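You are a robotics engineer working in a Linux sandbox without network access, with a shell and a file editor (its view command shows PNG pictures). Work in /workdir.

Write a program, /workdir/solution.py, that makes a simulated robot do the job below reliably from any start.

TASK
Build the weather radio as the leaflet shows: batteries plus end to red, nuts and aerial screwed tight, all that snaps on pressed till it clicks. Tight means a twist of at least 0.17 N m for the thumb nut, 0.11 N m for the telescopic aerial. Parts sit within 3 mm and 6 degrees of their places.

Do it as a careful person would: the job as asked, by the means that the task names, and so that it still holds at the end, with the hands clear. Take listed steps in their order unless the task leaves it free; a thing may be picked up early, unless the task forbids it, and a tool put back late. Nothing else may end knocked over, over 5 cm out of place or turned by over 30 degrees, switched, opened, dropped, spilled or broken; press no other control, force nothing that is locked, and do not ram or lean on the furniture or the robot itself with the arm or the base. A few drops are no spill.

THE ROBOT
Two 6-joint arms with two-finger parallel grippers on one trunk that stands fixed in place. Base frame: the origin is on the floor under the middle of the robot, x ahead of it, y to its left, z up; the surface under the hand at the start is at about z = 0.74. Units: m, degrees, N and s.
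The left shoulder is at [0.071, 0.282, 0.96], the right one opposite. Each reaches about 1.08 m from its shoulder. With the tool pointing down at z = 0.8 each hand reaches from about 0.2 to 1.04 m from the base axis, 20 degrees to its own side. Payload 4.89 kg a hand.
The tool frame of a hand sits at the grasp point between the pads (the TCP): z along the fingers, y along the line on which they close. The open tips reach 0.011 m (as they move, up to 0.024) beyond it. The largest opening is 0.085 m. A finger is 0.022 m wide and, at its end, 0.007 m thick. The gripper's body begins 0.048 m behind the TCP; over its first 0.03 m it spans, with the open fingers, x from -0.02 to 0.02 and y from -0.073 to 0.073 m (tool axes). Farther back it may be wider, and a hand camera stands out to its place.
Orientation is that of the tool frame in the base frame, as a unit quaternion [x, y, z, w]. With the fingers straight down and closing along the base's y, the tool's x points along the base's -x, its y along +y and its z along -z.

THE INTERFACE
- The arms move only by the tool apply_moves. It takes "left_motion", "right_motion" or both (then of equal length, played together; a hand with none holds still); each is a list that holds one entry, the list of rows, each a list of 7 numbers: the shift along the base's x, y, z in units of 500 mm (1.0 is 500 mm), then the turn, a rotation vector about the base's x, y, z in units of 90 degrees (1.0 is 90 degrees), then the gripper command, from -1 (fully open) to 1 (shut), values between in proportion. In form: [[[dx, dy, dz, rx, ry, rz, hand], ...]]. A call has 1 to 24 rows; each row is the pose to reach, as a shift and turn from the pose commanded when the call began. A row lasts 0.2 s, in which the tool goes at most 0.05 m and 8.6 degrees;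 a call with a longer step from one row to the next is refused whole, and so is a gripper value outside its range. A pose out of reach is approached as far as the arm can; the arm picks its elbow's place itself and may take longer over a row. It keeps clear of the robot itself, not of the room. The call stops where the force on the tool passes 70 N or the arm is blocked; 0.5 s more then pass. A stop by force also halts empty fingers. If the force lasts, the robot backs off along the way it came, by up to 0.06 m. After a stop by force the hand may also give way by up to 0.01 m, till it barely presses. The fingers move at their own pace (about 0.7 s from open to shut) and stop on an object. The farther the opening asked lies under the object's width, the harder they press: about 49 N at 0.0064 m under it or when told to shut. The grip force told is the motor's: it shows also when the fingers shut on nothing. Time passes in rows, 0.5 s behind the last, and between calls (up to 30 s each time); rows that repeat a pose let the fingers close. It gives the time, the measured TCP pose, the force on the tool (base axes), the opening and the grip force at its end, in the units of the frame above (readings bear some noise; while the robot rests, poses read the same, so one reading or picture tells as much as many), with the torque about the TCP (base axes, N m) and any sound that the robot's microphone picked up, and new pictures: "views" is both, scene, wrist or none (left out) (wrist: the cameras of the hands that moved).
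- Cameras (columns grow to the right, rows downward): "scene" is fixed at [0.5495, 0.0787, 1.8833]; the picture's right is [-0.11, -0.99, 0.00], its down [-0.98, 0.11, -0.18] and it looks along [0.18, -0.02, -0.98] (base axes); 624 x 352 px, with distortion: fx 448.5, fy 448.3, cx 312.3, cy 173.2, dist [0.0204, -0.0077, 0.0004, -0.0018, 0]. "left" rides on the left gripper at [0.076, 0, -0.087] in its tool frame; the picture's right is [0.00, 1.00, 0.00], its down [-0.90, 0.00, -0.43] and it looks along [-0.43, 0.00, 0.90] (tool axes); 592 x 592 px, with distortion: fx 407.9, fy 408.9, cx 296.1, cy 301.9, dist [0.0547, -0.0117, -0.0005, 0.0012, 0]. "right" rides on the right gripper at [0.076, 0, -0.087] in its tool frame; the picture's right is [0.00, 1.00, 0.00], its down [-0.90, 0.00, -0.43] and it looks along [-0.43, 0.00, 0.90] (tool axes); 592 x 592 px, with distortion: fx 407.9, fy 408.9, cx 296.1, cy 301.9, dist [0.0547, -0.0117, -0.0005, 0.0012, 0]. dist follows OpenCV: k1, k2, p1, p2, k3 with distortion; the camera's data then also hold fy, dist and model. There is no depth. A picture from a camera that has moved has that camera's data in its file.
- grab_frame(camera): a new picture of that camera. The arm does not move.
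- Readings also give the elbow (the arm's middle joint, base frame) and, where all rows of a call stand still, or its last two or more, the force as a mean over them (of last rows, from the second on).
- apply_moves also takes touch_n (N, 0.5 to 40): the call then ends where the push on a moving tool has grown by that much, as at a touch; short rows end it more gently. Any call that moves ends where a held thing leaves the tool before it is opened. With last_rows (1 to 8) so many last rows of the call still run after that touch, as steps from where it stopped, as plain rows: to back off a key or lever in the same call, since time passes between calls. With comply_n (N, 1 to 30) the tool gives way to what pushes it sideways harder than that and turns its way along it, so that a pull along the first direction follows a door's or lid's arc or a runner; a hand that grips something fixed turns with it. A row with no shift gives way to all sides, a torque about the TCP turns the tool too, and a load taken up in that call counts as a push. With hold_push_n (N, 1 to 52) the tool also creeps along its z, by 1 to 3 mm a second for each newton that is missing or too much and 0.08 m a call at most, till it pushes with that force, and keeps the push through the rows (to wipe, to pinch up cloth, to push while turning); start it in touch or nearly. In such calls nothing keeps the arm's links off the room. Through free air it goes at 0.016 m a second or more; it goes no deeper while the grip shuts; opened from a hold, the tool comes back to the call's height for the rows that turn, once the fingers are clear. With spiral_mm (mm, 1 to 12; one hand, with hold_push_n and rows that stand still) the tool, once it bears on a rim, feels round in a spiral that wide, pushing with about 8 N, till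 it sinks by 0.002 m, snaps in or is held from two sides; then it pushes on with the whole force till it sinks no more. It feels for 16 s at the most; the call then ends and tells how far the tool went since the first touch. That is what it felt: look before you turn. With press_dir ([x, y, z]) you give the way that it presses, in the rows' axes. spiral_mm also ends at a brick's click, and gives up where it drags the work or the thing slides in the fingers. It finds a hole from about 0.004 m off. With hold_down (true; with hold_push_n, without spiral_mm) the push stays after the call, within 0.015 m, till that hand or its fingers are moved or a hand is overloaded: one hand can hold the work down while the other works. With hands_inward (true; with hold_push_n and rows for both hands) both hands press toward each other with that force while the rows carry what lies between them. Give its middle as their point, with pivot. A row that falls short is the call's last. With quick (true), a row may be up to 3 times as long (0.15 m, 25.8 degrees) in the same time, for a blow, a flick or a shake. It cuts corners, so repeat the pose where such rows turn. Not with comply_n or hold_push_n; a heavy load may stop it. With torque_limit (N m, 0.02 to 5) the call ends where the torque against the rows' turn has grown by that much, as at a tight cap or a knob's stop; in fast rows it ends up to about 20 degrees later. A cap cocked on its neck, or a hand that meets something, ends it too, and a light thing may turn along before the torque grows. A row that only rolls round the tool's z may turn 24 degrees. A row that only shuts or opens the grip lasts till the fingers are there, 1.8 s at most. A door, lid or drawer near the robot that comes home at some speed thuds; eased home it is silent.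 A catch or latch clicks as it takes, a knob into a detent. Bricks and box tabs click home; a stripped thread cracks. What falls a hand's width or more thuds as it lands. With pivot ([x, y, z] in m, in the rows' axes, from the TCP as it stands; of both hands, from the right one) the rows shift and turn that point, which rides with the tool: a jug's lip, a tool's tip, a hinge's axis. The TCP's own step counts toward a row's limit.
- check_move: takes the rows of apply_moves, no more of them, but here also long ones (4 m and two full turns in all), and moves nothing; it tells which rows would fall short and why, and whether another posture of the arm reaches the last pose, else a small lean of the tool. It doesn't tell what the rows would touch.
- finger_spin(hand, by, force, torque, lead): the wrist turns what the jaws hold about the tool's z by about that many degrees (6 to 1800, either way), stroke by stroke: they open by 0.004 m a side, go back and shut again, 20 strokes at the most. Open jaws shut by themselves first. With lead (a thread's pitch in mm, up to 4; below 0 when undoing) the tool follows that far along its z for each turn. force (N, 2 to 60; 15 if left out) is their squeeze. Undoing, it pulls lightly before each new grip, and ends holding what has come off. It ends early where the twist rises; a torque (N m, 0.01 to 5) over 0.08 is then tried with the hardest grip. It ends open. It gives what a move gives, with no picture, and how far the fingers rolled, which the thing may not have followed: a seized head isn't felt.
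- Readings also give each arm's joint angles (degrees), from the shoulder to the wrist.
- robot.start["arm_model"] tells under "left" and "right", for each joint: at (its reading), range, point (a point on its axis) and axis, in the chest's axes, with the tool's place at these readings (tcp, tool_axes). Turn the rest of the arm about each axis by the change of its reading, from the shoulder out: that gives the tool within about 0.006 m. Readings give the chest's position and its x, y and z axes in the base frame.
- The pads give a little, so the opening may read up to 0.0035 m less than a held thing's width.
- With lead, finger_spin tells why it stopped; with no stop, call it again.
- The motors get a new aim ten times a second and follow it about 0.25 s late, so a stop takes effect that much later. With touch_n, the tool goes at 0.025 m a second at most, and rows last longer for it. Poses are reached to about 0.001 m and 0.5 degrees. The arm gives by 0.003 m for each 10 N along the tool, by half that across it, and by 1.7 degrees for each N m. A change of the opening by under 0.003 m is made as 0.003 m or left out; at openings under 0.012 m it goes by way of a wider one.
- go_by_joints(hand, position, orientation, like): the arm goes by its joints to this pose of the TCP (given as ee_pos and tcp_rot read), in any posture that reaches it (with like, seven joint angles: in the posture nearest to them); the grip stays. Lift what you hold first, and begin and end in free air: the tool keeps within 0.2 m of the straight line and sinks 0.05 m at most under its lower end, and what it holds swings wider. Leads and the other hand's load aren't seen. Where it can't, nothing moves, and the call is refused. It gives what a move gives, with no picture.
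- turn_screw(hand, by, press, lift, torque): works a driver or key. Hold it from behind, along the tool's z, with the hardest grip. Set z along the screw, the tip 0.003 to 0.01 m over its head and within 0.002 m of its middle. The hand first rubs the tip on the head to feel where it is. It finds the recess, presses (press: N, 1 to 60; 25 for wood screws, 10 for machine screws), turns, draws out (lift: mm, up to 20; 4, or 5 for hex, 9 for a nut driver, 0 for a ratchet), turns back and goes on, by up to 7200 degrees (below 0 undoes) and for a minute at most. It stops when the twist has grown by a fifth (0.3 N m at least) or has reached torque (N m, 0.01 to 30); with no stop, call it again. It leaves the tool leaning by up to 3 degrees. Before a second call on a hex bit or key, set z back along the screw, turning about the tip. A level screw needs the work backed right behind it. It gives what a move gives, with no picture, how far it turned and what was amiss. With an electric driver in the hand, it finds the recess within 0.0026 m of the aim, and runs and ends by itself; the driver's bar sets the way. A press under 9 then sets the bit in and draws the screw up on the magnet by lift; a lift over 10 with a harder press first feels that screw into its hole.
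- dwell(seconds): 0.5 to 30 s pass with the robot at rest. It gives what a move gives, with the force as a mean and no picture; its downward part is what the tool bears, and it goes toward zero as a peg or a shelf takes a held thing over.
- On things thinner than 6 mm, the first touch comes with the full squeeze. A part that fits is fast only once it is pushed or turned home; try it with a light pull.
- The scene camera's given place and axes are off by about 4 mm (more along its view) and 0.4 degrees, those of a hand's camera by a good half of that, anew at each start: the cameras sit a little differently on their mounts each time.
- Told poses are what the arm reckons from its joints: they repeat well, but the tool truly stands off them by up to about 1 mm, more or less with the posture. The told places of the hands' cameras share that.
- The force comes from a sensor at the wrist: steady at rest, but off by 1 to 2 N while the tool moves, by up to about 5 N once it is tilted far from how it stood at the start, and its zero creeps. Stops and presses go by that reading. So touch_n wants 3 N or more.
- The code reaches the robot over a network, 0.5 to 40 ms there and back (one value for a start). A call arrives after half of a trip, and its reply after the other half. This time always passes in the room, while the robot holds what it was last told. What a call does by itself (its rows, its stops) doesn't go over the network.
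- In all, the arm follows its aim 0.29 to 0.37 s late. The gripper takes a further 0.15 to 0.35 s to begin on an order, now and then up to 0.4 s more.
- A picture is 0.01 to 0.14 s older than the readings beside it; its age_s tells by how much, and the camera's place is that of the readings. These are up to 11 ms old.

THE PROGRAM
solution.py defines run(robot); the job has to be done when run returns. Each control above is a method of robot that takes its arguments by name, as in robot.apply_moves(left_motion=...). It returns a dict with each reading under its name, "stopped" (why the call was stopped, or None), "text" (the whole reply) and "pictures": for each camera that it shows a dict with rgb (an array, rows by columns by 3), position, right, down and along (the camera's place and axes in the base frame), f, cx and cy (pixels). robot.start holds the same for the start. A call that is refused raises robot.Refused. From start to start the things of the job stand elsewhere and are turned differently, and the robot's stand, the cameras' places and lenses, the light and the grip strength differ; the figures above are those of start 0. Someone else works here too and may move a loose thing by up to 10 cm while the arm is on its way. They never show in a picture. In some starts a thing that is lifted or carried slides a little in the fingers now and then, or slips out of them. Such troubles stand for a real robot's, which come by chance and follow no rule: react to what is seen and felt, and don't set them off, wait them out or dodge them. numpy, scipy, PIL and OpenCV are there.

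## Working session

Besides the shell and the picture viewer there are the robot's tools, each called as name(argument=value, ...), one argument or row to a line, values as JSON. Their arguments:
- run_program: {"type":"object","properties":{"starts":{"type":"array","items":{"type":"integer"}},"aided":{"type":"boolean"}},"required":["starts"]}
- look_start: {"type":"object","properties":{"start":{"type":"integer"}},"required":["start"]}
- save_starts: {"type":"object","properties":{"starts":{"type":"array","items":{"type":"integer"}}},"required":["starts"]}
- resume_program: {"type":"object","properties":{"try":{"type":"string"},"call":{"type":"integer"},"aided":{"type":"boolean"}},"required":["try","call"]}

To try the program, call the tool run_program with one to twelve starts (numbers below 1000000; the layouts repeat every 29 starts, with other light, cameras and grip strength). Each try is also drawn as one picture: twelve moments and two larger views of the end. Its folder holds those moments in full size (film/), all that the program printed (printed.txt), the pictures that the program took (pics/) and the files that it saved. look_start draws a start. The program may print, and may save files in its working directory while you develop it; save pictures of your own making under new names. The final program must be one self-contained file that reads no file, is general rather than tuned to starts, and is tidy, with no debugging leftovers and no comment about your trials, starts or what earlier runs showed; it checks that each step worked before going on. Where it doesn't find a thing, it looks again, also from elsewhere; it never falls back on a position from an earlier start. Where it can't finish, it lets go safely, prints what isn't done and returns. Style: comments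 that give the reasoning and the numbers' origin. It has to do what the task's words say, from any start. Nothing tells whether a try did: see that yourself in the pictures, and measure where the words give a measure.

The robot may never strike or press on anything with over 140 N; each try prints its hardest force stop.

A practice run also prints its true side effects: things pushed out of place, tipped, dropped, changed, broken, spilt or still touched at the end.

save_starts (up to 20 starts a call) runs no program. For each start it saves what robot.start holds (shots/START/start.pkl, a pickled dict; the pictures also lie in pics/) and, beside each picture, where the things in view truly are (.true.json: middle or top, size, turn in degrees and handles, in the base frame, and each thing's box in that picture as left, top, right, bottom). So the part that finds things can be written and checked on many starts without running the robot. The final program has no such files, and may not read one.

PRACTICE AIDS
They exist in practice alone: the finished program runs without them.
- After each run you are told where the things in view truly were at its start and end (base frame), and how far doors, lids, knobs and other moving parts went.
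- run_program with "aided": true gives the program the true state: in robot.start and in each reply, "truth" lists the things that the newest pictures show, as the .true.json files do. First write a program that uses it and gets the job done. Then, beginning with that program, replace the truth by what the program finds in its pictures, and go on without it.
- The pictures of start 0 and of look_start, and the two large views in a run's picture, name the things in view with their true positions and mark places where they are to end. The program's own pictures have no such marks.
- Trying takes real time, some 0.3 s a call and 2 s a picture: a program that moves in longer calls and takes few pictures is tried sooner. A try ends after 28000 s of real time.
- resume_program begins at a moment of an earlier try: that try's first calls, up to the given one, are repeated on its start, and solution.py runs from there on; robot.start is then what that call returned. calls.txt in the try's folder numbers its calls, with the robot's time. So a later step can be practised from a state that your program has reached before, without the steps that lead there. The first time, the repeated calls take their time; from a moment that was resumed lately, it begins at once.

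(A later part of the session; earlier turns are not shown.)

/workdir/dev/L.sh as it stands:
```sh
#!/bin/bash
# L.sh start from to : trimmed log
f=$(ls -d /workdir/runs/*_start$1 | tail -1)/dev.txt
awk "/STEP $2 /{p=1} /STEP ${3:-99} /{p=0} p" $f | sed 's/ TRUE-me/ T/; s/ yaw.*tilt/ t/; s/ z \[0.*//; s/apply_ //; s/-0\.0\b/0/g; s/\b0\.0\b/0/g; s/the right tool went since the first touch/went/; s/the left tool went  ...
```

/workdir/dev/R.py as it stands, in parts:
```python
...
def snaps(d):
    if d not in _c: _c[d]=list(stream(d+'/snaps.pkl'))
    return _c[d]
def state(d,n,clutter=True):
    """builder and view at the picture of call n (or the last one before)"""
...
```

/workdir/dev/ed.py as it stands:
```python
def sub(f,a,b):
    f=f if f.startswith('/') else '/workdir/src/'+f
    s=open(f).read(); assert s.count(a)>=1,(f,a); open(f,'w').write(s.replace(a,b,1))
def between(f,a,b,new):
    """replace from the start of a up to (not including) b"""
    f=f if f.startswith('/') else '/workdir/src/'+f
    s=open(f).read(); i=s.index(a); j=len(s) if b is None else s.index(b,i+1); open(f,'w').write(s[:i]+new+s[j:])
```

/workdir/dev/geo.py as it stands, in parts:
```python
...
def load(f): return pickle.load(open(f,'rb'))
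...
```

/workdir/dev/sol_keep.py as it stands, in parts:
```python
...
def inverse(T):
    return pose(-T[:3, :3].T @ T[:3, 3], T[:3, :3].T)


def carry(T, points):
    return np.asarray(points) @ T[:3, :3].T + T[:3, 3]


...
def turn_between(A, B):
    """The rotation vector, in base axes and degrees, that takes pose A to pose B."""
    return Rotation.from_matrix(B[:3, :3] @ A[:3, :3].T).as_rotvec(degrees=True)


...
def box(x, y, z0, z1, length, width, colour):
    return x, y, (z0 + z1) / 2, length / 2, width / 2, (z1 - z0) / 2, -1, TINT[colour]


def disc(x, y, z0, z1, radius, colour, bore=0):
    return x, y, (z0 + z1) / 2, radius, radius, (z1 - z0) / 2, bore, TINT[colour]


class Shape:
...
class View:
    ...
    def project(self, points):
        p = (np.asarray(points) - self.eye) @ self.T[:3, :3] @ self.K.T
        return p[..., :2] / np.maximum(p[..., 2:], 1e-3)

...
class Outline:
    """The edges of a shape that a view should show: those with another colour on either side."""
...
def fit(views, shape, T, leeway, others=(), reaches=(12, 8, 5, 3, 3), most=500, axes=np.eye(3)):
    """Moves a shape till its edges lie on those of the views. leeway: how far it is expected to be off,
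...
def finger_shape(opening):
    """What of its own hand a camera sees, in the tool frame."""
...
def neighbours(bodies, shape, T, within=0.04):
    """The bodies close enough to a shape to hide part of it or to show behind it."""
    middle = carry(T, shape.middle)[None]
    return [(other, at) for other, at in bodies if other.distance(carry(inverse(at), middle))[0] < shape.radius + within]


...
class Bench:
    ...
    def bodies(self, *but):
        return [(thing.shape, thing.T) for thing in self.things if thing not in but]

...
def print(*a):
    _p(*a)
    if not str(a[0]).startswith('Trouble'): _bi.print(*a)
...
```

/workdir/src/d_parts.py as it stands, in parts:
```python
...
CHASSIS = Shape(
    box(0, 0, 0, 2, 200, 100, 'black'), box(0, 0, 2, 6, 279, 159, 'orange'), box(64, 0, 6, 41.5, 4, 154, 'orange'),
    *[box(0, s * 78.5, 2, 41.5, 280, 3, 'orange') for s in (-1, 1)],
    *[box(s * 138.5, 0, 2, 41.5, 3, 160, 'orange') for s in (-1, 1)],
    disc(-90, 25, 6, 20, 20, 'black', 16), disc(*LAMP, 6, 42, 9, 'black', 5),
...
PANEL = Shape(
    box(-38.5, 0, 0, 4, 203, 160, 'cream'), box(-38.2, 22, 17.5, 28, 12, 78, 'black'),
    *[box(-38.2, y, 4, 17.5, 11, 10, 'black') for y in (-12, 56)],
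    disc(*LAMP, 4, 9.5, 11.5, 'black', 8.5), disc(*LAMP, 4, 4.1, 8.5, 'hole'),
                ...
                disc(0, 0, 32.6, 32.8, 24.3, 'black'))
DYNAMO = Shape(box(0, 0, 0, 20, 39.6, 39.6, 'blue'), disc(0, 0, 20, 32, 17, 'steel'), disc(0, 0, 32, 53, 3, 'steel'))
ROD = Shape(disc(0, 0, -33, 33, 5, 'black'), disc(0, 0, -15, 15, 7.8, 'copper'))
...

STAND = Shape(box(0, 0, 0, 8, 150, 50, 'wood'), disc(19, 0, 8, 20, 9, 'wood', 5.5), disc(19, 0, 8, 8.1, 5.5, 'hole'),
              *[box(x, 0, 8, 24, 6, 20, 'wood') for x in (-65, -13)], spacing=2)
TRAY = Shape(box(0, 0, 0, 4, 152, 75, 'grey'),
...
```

View /workdir/dev/m.png

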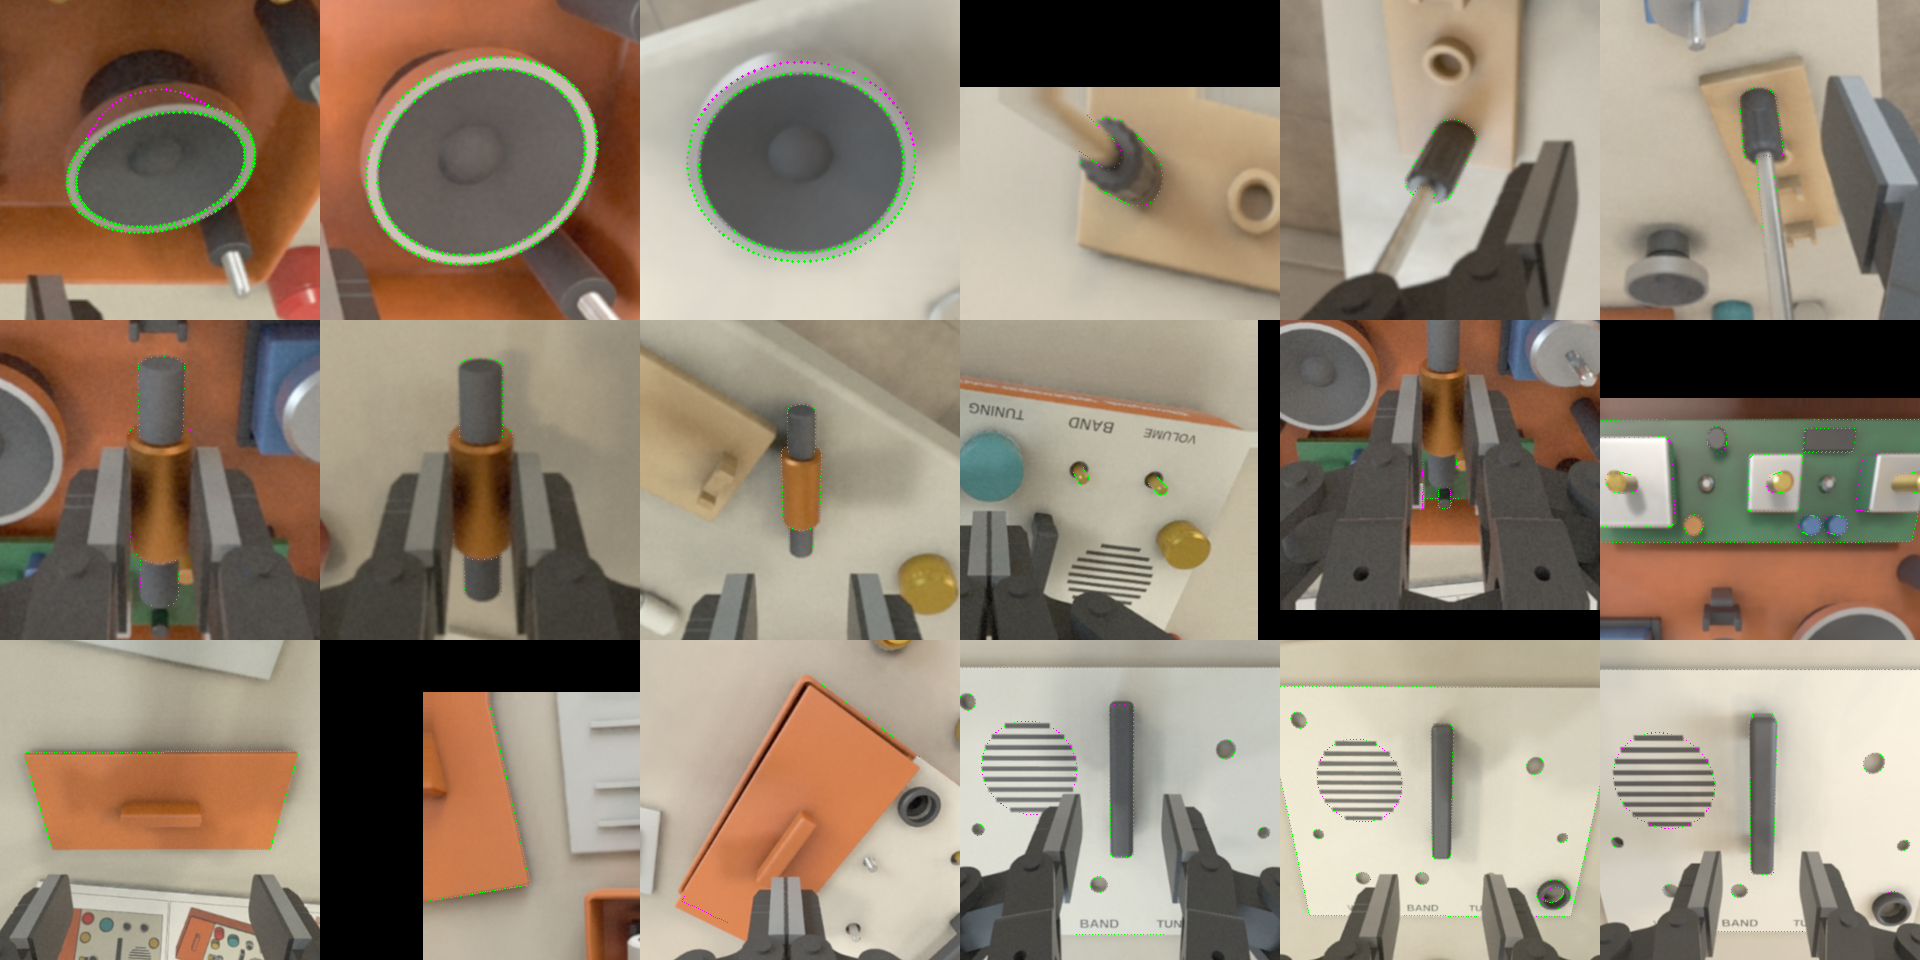

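```bash
cd /workdir/dev; cat ed.py; cp -r ../src /workdir/dev/src_bak1; cat > edit1.py <<'E'
from ed import *
# ---- shapes
sub('d_parts.py',"box(64, 0, 6, 41.5, 4, 154, 'orange'),","box(64, 0, 6, 41.3, 4, 154, 'orange'),")
sub('d_parts.py',"box(0, s * 78.5, 2, 41.5, 280, 3, 'orange')","box(0, s * 78.5, 2, 41.3, 280, 3, 'orange')")
sub('d_parts.py',"box(s * 138.5, 0, 2, 41.5, 3, 160, 'orange')","box(s * 138.5, 0, 2, 41.3, 3, 160, 'orange')")
sub('d_parts.py',"box(-38.2, 22, 17.5, 28, 12, 78, 'black')","box(-38, 22, 17.5, 28, 11.7, 76.5, 'black')")
sub('d_parts.py',"box(-38.2, y, 4, 17.5, 11, 10, 'black') for y in (-12, 56)","box(-38, y, 4, 17.5, 10.3, 9.5, 'black') for y in (-11.5, 55.5)")
between('d_parts.py',"DYNAMO = Shape(","\nSTAND = Shape(",'''DYNAMO = Shape(box(0, 0, 0, 19.5, 39.8, 39.8, 'blue'), disc(0, 0, 19.5, 30.5, 17, 'steel'), disc(0, 0, 30.5, 53, 2.8, 'steel'))
ROD = Shape(disc(0, 0, -32.8, 32.8, 5, 'black'), disc(0, 0, -15.3, 15.3, 7.7, 'copper'))
BATTERY = Shape(disc(0, 0, -25, 11.6, 12.8, 'purple'), disc(0, 0, 11.6, 22.2, 12.8, 'white'), disc(0, 0, 22.2, 25, 2.8, 'steel'))
LID = Shape(box(0, 0, 5, 9, 75, 160, 'orange'), box(0, 0, 9, 24, 10, 50, 'orange'),
            *[box(s * 33, 0, 0, 5, 3, 150, 'orange') for s in (-1, 1)])
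NUT = Shape(disc(0, 0, 0, 9, 11.5, 'brass'), disc(0, 0, 9, 15.7, 12.4, 'brass'))
SMALL_KNOB = Shape(disc(0, 0, 0, 9, 10.4, 'black'), disc(0, 0, 9, 16.8, 10.9, 'black'))
TUNING_KNOB = Shape(disc(0, 0, 0, 9, 16.1, 'teal'), disc(0, 0, 9, 16.8, 16.9, 'teal'))
CRANK = Shape(disc(0, 0, 0, 15.7, 10.9, 'black'), disc(0, 0, 15.7, 17, 9.6, 'black'),
              box(17.7, 0, 0, 5.5, 29.5, 11.5, 'black'), disc(27.5, 0, 5.5, 26.4, 5.8, 'yellow'))
BULB = Shape(disc(0, 0, 0, 12, 4.6, 'steel'), disc(0, 0, 12, 29.3, 6.8, 'glass'), disc(0, 0, 29.3, 32.7, 4.2, 'glass'), spacing=1)
CAP = Shape(disc(0, 0, 0, 22.5, 14.8, 'red'), disc(0, 0, 22.5, 26, 11, 'red'))
AERIAL = Shape(disc(0, 0, 0, 30, 8.8, 'black'), disc(0, 0, 30, 112, 3.5, 'top'), disc(0, 0, 112, 126.5, 2.6, 'top'),
               disc(0, 0, 126.5, 133.5, 4.3, 'steel'))
''')
E
grep -n "def " ed.py; grep -h "top high" -B4 ../runs/022_start90/dev.txt | grep "approach\|top high" | cut -c1-70; W=170 ./L.sh 90 15 | grep -v "refit\|touch$\|eased\|hold_p.*| $"
```

```text
def sub(f,a,b):
    f=f if f.startswith('/') else '/workdir/src/'+f
    s=open(f).read(); assert s.count(a)>=1,(f,a); open(f,'w').write(s.replace(a,b,1))
def between(f,a,b,new):
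    """replace from the start of a up to (not including) b"""
    f=f if f.startswith('/') else '/workdir/src/'+f
    s=open(f).read(); i=s.index(a); j=len(s) if b is None else s.index(b,i+1); open(f,'w').write(s[:i]+new+s[j:])
1:def sub(f,a,b):
4:def between(f,a,b,new):
[254]  approach thumb nut l lean 0 w 0 open 0 cost 0.0 at [0.762 0.127
[258]   top high -4.8 z 826.2
[285]  approach thumb nut r lean 0 w 0 open 0 cost 0.0 at [0.779 -0.03
[289]   top high -5.8 z 825.2
[309]  approach tuning knob r lean 0 w 0 open 0 cost 0.0 at [0.741 0.0
[313]   top high -0.3 z 829.4
[340]  approach small knob l lean 0 w 0 open 0 cost 0.0 at [0.731 0.09
[344]   top high 0.8 z 830.5
[368]  approach small knob r lean 0 w 0 open 0 cost 0.0 at [0.736 0.05
[372]   top high -0.1 z 829.6
[414]  approach crank l lean 0 w 0 open 0 cost 0.0 at [0.824 -0.009 0.
[418]   top high 0.4 z 830.6
[443]  approach bulb l lean 0 w 0 open 0 cost 0.0 at [0.735 -0.044 0.8
[448]   top high 1.4 z 829.6
[472]  approach cap l lean 0 w 0 open 0 cost 0.0 at [0.735 -0.043 0.84
[476]   top high -0.7 z 837.5
[520]  approach aerial l lean 0 w 0 open 0 cost 0.0 at [0.835 0.136 0.
[525]   top high -3.8 z 944.2
[425] STEP 15 bulb cpu 35 t 1079
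[425] take bulb l lean 23 w 14 open 36 cost 0.5 at [0.72 -0.183 0.768]
[431] gripped 13.7 F [1.1 0 -1.0]
[432] sight 0.39 [-0.3 -0.1 -0.3][0 -1.2 0] 
[433] insert bulb l lean 67 w 14 open 36 cost 2.9 at [0.715 -0.052 0.814]
[437] sight 0.46 [-0.3 0.2 -0.1][0 1.3 -0.1] 
[440] lowered True [0 -0.2 0.8][0.1 -0.3 -0.1] F [1.3 0.7 0.5] []
[443] inspect bulb 0.93 [-0.3 0.9 -1.1][2.2 0.5 0] 
[443] approach bulb l lean 0 w 0 open 0 cost 0 at [0.735 -0.044 0.836]
[448] top high 1.4 z 829.6
[450] l {'hold_p': 25} at [734.7 -44.6 828.0] F [-1.9 0.8 24.4] tz 0.04 w 0 | heard: snap
[453] STEP 16 cap cpu 37 t 1129
[453] take cap l lean 0 w 30 open 52 cost 0 at [0.89 0.204 0.775]
[459] gripped 29.6 F [1.1 0.3 -1.1]
[460] sight 0.70 [-0.4 -0.1 2.4][0 -5.8 0] 
[461] insert cap l lean 0 w 30 open 52 cost 0 at [0.734 -0.044 0.821]
[464] sight 0.61 [-0.2 0.3 -0.6][-0.1 0.1 0] 
[469] lowered True [0.6 -0.1 1.1][0 -0.1 0.1] F [1.2 0.4 -0.4] []
[472] inspect cap 0.96 [-1.1 1.0 -2.3][5.6 5.7 0] 
[472] approach cap l lean 0 w 0 open 0 cost 0 at [0.735 -0.043 0.846]
[476] top high -0.7 z 837.5
[477] l {'hold_p': 15} at [734.1 -44.9 836.3] F [-3.0 2.9 14.5] tz 0.04 w 0 | heard: snap
[480] STEP 17 aerial cpu 38 t 1173
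[480] take aerial r lean 15 w 8 open 30 cost 0.1 at [0.628 -0.33 0.859]
[487] gripped 8.1 F [0 -0.3 -0.7]
[488] sight 0.40 [-0.9 0.1 -0.4][-0.1 0.1 0] T [1.0 0 1.0] t 0
[489] insert aerial r lean 15 w 8 open 30 cost 0.4 at [0.832 0.133 0.9]
[492] sight 0.52 [-0.2 0.2 0.1][-0.1 0.1 0] T [0 -1.0 1.0] t 0
[495] lowered True [-0.7 -0.1 -1.4][-0.1 0 -0.1] F [-0.1 0.1 0.9] []
[498] inspect aerial 0.85 [0.9 -0.4 0.2][0.4 0 0] T [0 0 -1.0] t 0
[498] approach aerial l lean 0 w 8 open 30 cost 0 at [0.834 0.136 0.898]
[504] l finger {'by': 1440, 'torque': 0.07} at [834.5 135.4 895.2] F [1.0 0.2 -1.1] tz 0.03 w 0.0137 | fingers rolled: 1050.0
[505] l finger {'by': 750, 'torque': 0.07} at [834.3 135.4 894.9] F [1.1 0.2 -1.0] tz 0.02 w 0.0137 | fingers rolled: 32.0; stopped: twist rose to the torque asked for
[507] approach aerial l lean 50 w 18 open 40 cost 1.6 at [0.834 0.135 0.818]
[513] l {'torque': 0.21} at [834.9 136.9 817.4] F [3.1 0.3 -0.4] tz -0.25 w 0.017 | stopped in row 13 (left hand): the torque grew by the amount asked; the commanded pose
[517] l {'torque': 0.21} at [834.7 136.2 817.7] F [0.3 0.2 0] tz -0.29 w 0.017 | stopped in row 3 (left hand): the torque grew by the amount asked; the commanded pose is 
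[520] approach aerial l lean 0 w 0 open 0 cost 0 at [0.835 0.136 0.956]
[525] top high -3.8 z 944.2
[527] The radio is built.
[527] END cpu 41
```

```bash
cd /workdir/dev; export OPENBLAS_NUM_THREADS=1; python edit1.py; cat > q9.py <<'E'
from R import *
import collections
HELD=[0.0015,0.001,3e-4,1e-3,1e-3,1e-3]
def sight(B,v,H,lee,reaches):
    a=v.arm; o=[(finger_shape(a.opening),a.T)]+neighbours(B.bench.bodies(a.load),a.load.shape,a.load.T,0.1)
    T,sh=fit([v],a.load.shape,a.T@H,lee,o,reaches,axes=a.T[:3,:3]); return inverse(a.T)@T,sh
R=collections.defaultdict(list)
for d in sorted(glob.glob('/workdir/runs/02[012]_start*')):
    prev=None
    for s in snaps(d):
        a=s['arms'][s['side']=='right']
        if a['load'] is None: prev=None; continue
        if prev==2: continue
        B,v=state(d,s['n'],False); arm=v.arm; sh=arm.load.shape
        if prev is None: H0=arm.in_hand; first,s1=sight(B,v,H0,HELD,(6,4,3)); prev=1
        else:
            prev=2; sw=min(0.15,2.5*sh.radius); seen,s2=sight(B,v,first,[.002,.001,.004,.02,sw,.02],(12,8,5,3,3))
            e=Outline(v,sh,arm.T@first).points; px=np.linalg.norm(v.project(carry(arm.T@seen,e))-v.project(carry(arm.T@first,e)),axis=1).mean()
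            r=np.r_[carry(first-H0,sh.middle)[:2]*1000,s1,carry(seen-first,sh.middle)*1000,turn_between(first,seen)[1],s2,px]
            R[arm.load.kind.name].append(r)
            if px>2.5: print(d[-11:],s['n'],arm.load.kind.name,r.round(1))
np.set_printoptions(suppress=True,linewidth=200)
for k,v in R.items(): v=np.array(v); print(f'{k:12}',len(v),v.mean(0).round(1),v.std(0).round(1))
E
time python q9.py
```

```text
021_start90 67 loudspeaker [ 0.7 -0.1  0.7 -0.1 -0.1 -1.1  0.1  0.8  2.6]
021_start90 117 ferrite rod [-1.1  0.8  0.9  0.3 -1.1 -0.5  0.2  0.8  3.5]
021_start92 187 battery [ 0.   0.1  0.7 -0.1 -0.2 -1.6  3.1  0.7  4. ]
021_start92 218 panel [-0.6  0.7  0.7  0.3 -1.1 -0.3 -0.2  0.7  3.5]
021_start95 195 battery [ 0.3  0.1  0.3 -0.5 -0.1  0.8  6.4  0.4  2.8]
022_start87 188 battery [ 0.6 -1.4  0.6 -0.2  1.   4.7  0.   0.7 10.2]
022_start87 321 lid [ 0.2 -0.3  0.9 -0.6  0.3 -1.1 -1.5  0.9  3.6]
022_start87 397 lid [-0.2  0.3  0.9  0.5 -0.4  1.2 -0.2  0.8  3.3]
022_start87 428 lid [ 0.1  0.2  0.6  1.3 -0.8 -1.8 -1.7  0.8  4.7]
022_start87 460 lid [-0.4 -0.2  0.8  1.  -0.7 -1.7 -1.8  0.8  3.8]
022_start87 493 lid [-0.1 -0.9  0.8  1.1  0.1 -0.1 -1.7  0.7  3.8]
022_start90 197 panel [ 0.6  0.1  0.6 -0.3  0.  -1.   0.3  0.6  2.7]
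022_start92 87 tuner board [-0.2  1.   0.8 -0.6 -0.7 -0.1 -0.2  0.7  3.1]
022_start92 239 lid [ 0.2 -0.4  1.   0.1  0.5  3.   0.1  1.   4.3]
022_start95 115 tuner board [-0.1  1.   0.8 -0.2 -1.   0.2 -0.1  0.7  3.7]
dynamo       13 [-0.5 -0.3  0.7  0.  -0.1 -0.2  0.7  0.7  1.3] [0.4 0.5 0.1 0.4 0.3 0.6 0.6 0.  0.6]
loudspeaker  14 [-0.   0.   0.7  0.2 -0.1 -0.4 -0.1  0.8  1.2] [0.4 0.5 0.  0.4 0.2 0.5 0.2 0.  0.5]
tuner board  13 [-0.1  0.7  0.8  0.  -0.2 -0.  -0.1  0.7  1.7] [0.8 0.2 0.  0.3 0.4 0.2 0.2 0.  0.9]
ferrite rod  30 [ 0.   0.4  0.8 -0.1 -0.   0.   0.4  0.8  1.2] [0.4 0.6 0.1 0.4 0.3 0.8 0.4 0.1 0.6]
thumb nut    12 [ 0.6  0.1  0.7  0.2 -0.  -0.4  0.1  0.7  0.8] [0.4 0.2 0.1 0.3 0.2 0.5 0.1 0.1 0.4]
battery      34 [-0.2 -0.1  0.5 -0.2 -0.   0.1  0.8  0.6  1.6] [0.5 0.4 0.1 0.2 0.3 1.  1.7 0.2 1.7]
panel        11 [ 0.2  0.2  0.6 -0.1 -0.2 -0.2  0.2  0.6  1.7] [0.5 0.4 0.  0.2 0.4 0.4 0.3 0.  0.9]
lid          18 [-0.  -0.   0.9  0.2 -0.1 -0.1 -0.5  0.9  2.3] [0.5 0.4 0.1 0.7 0.4 1.2 1.  0.1 1.3]
tuning knob  4 [ 0.   0.   0.7  0.5  0.  -0.3  0.2  0.8  1. ] [0.4 0.2 0.1 0.1 0.2 0.1 0.1 0.  0.2]
small knob   6 [ 0.3 -0.1  0.7 -0.4  0.1  0.4 -0.1  0.8  0.8] [0.5 0.1 0.  0.4 0.1 0.4 0.1 0.1 0.2]
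crank        5 [-0.2  0.3  0.7  0.  -0.3 -0.2 -0.2  0.8  1.5] [0.4 0.1 0.1 0.3 0.3 0.5 0.7 0.  0.5]
bulb         2 [-0.3 -0.   nan  0.1  0.1 -0.3 -0.8  0.6  1.1] [0.3 0.  nan 0.2 0.1 0.2 0.3 0.  0.1]
cap          1 [ 0.  -0.2  0.8 -0.4  0.5 -0.1  0.1  0.8  2. ] [0. 0. 0. 0. 0. 0. 0. 0. 0.]
aerial       1 [-0.   0.2  0.4 -0.4  0.1 -1.6  0.3  0.5  2.3] [0. 0. 0. 0. 0. 0. 0. 0. 0.]
real	0m28.155s
user	0m27.935s
sys	0m0.549s
```

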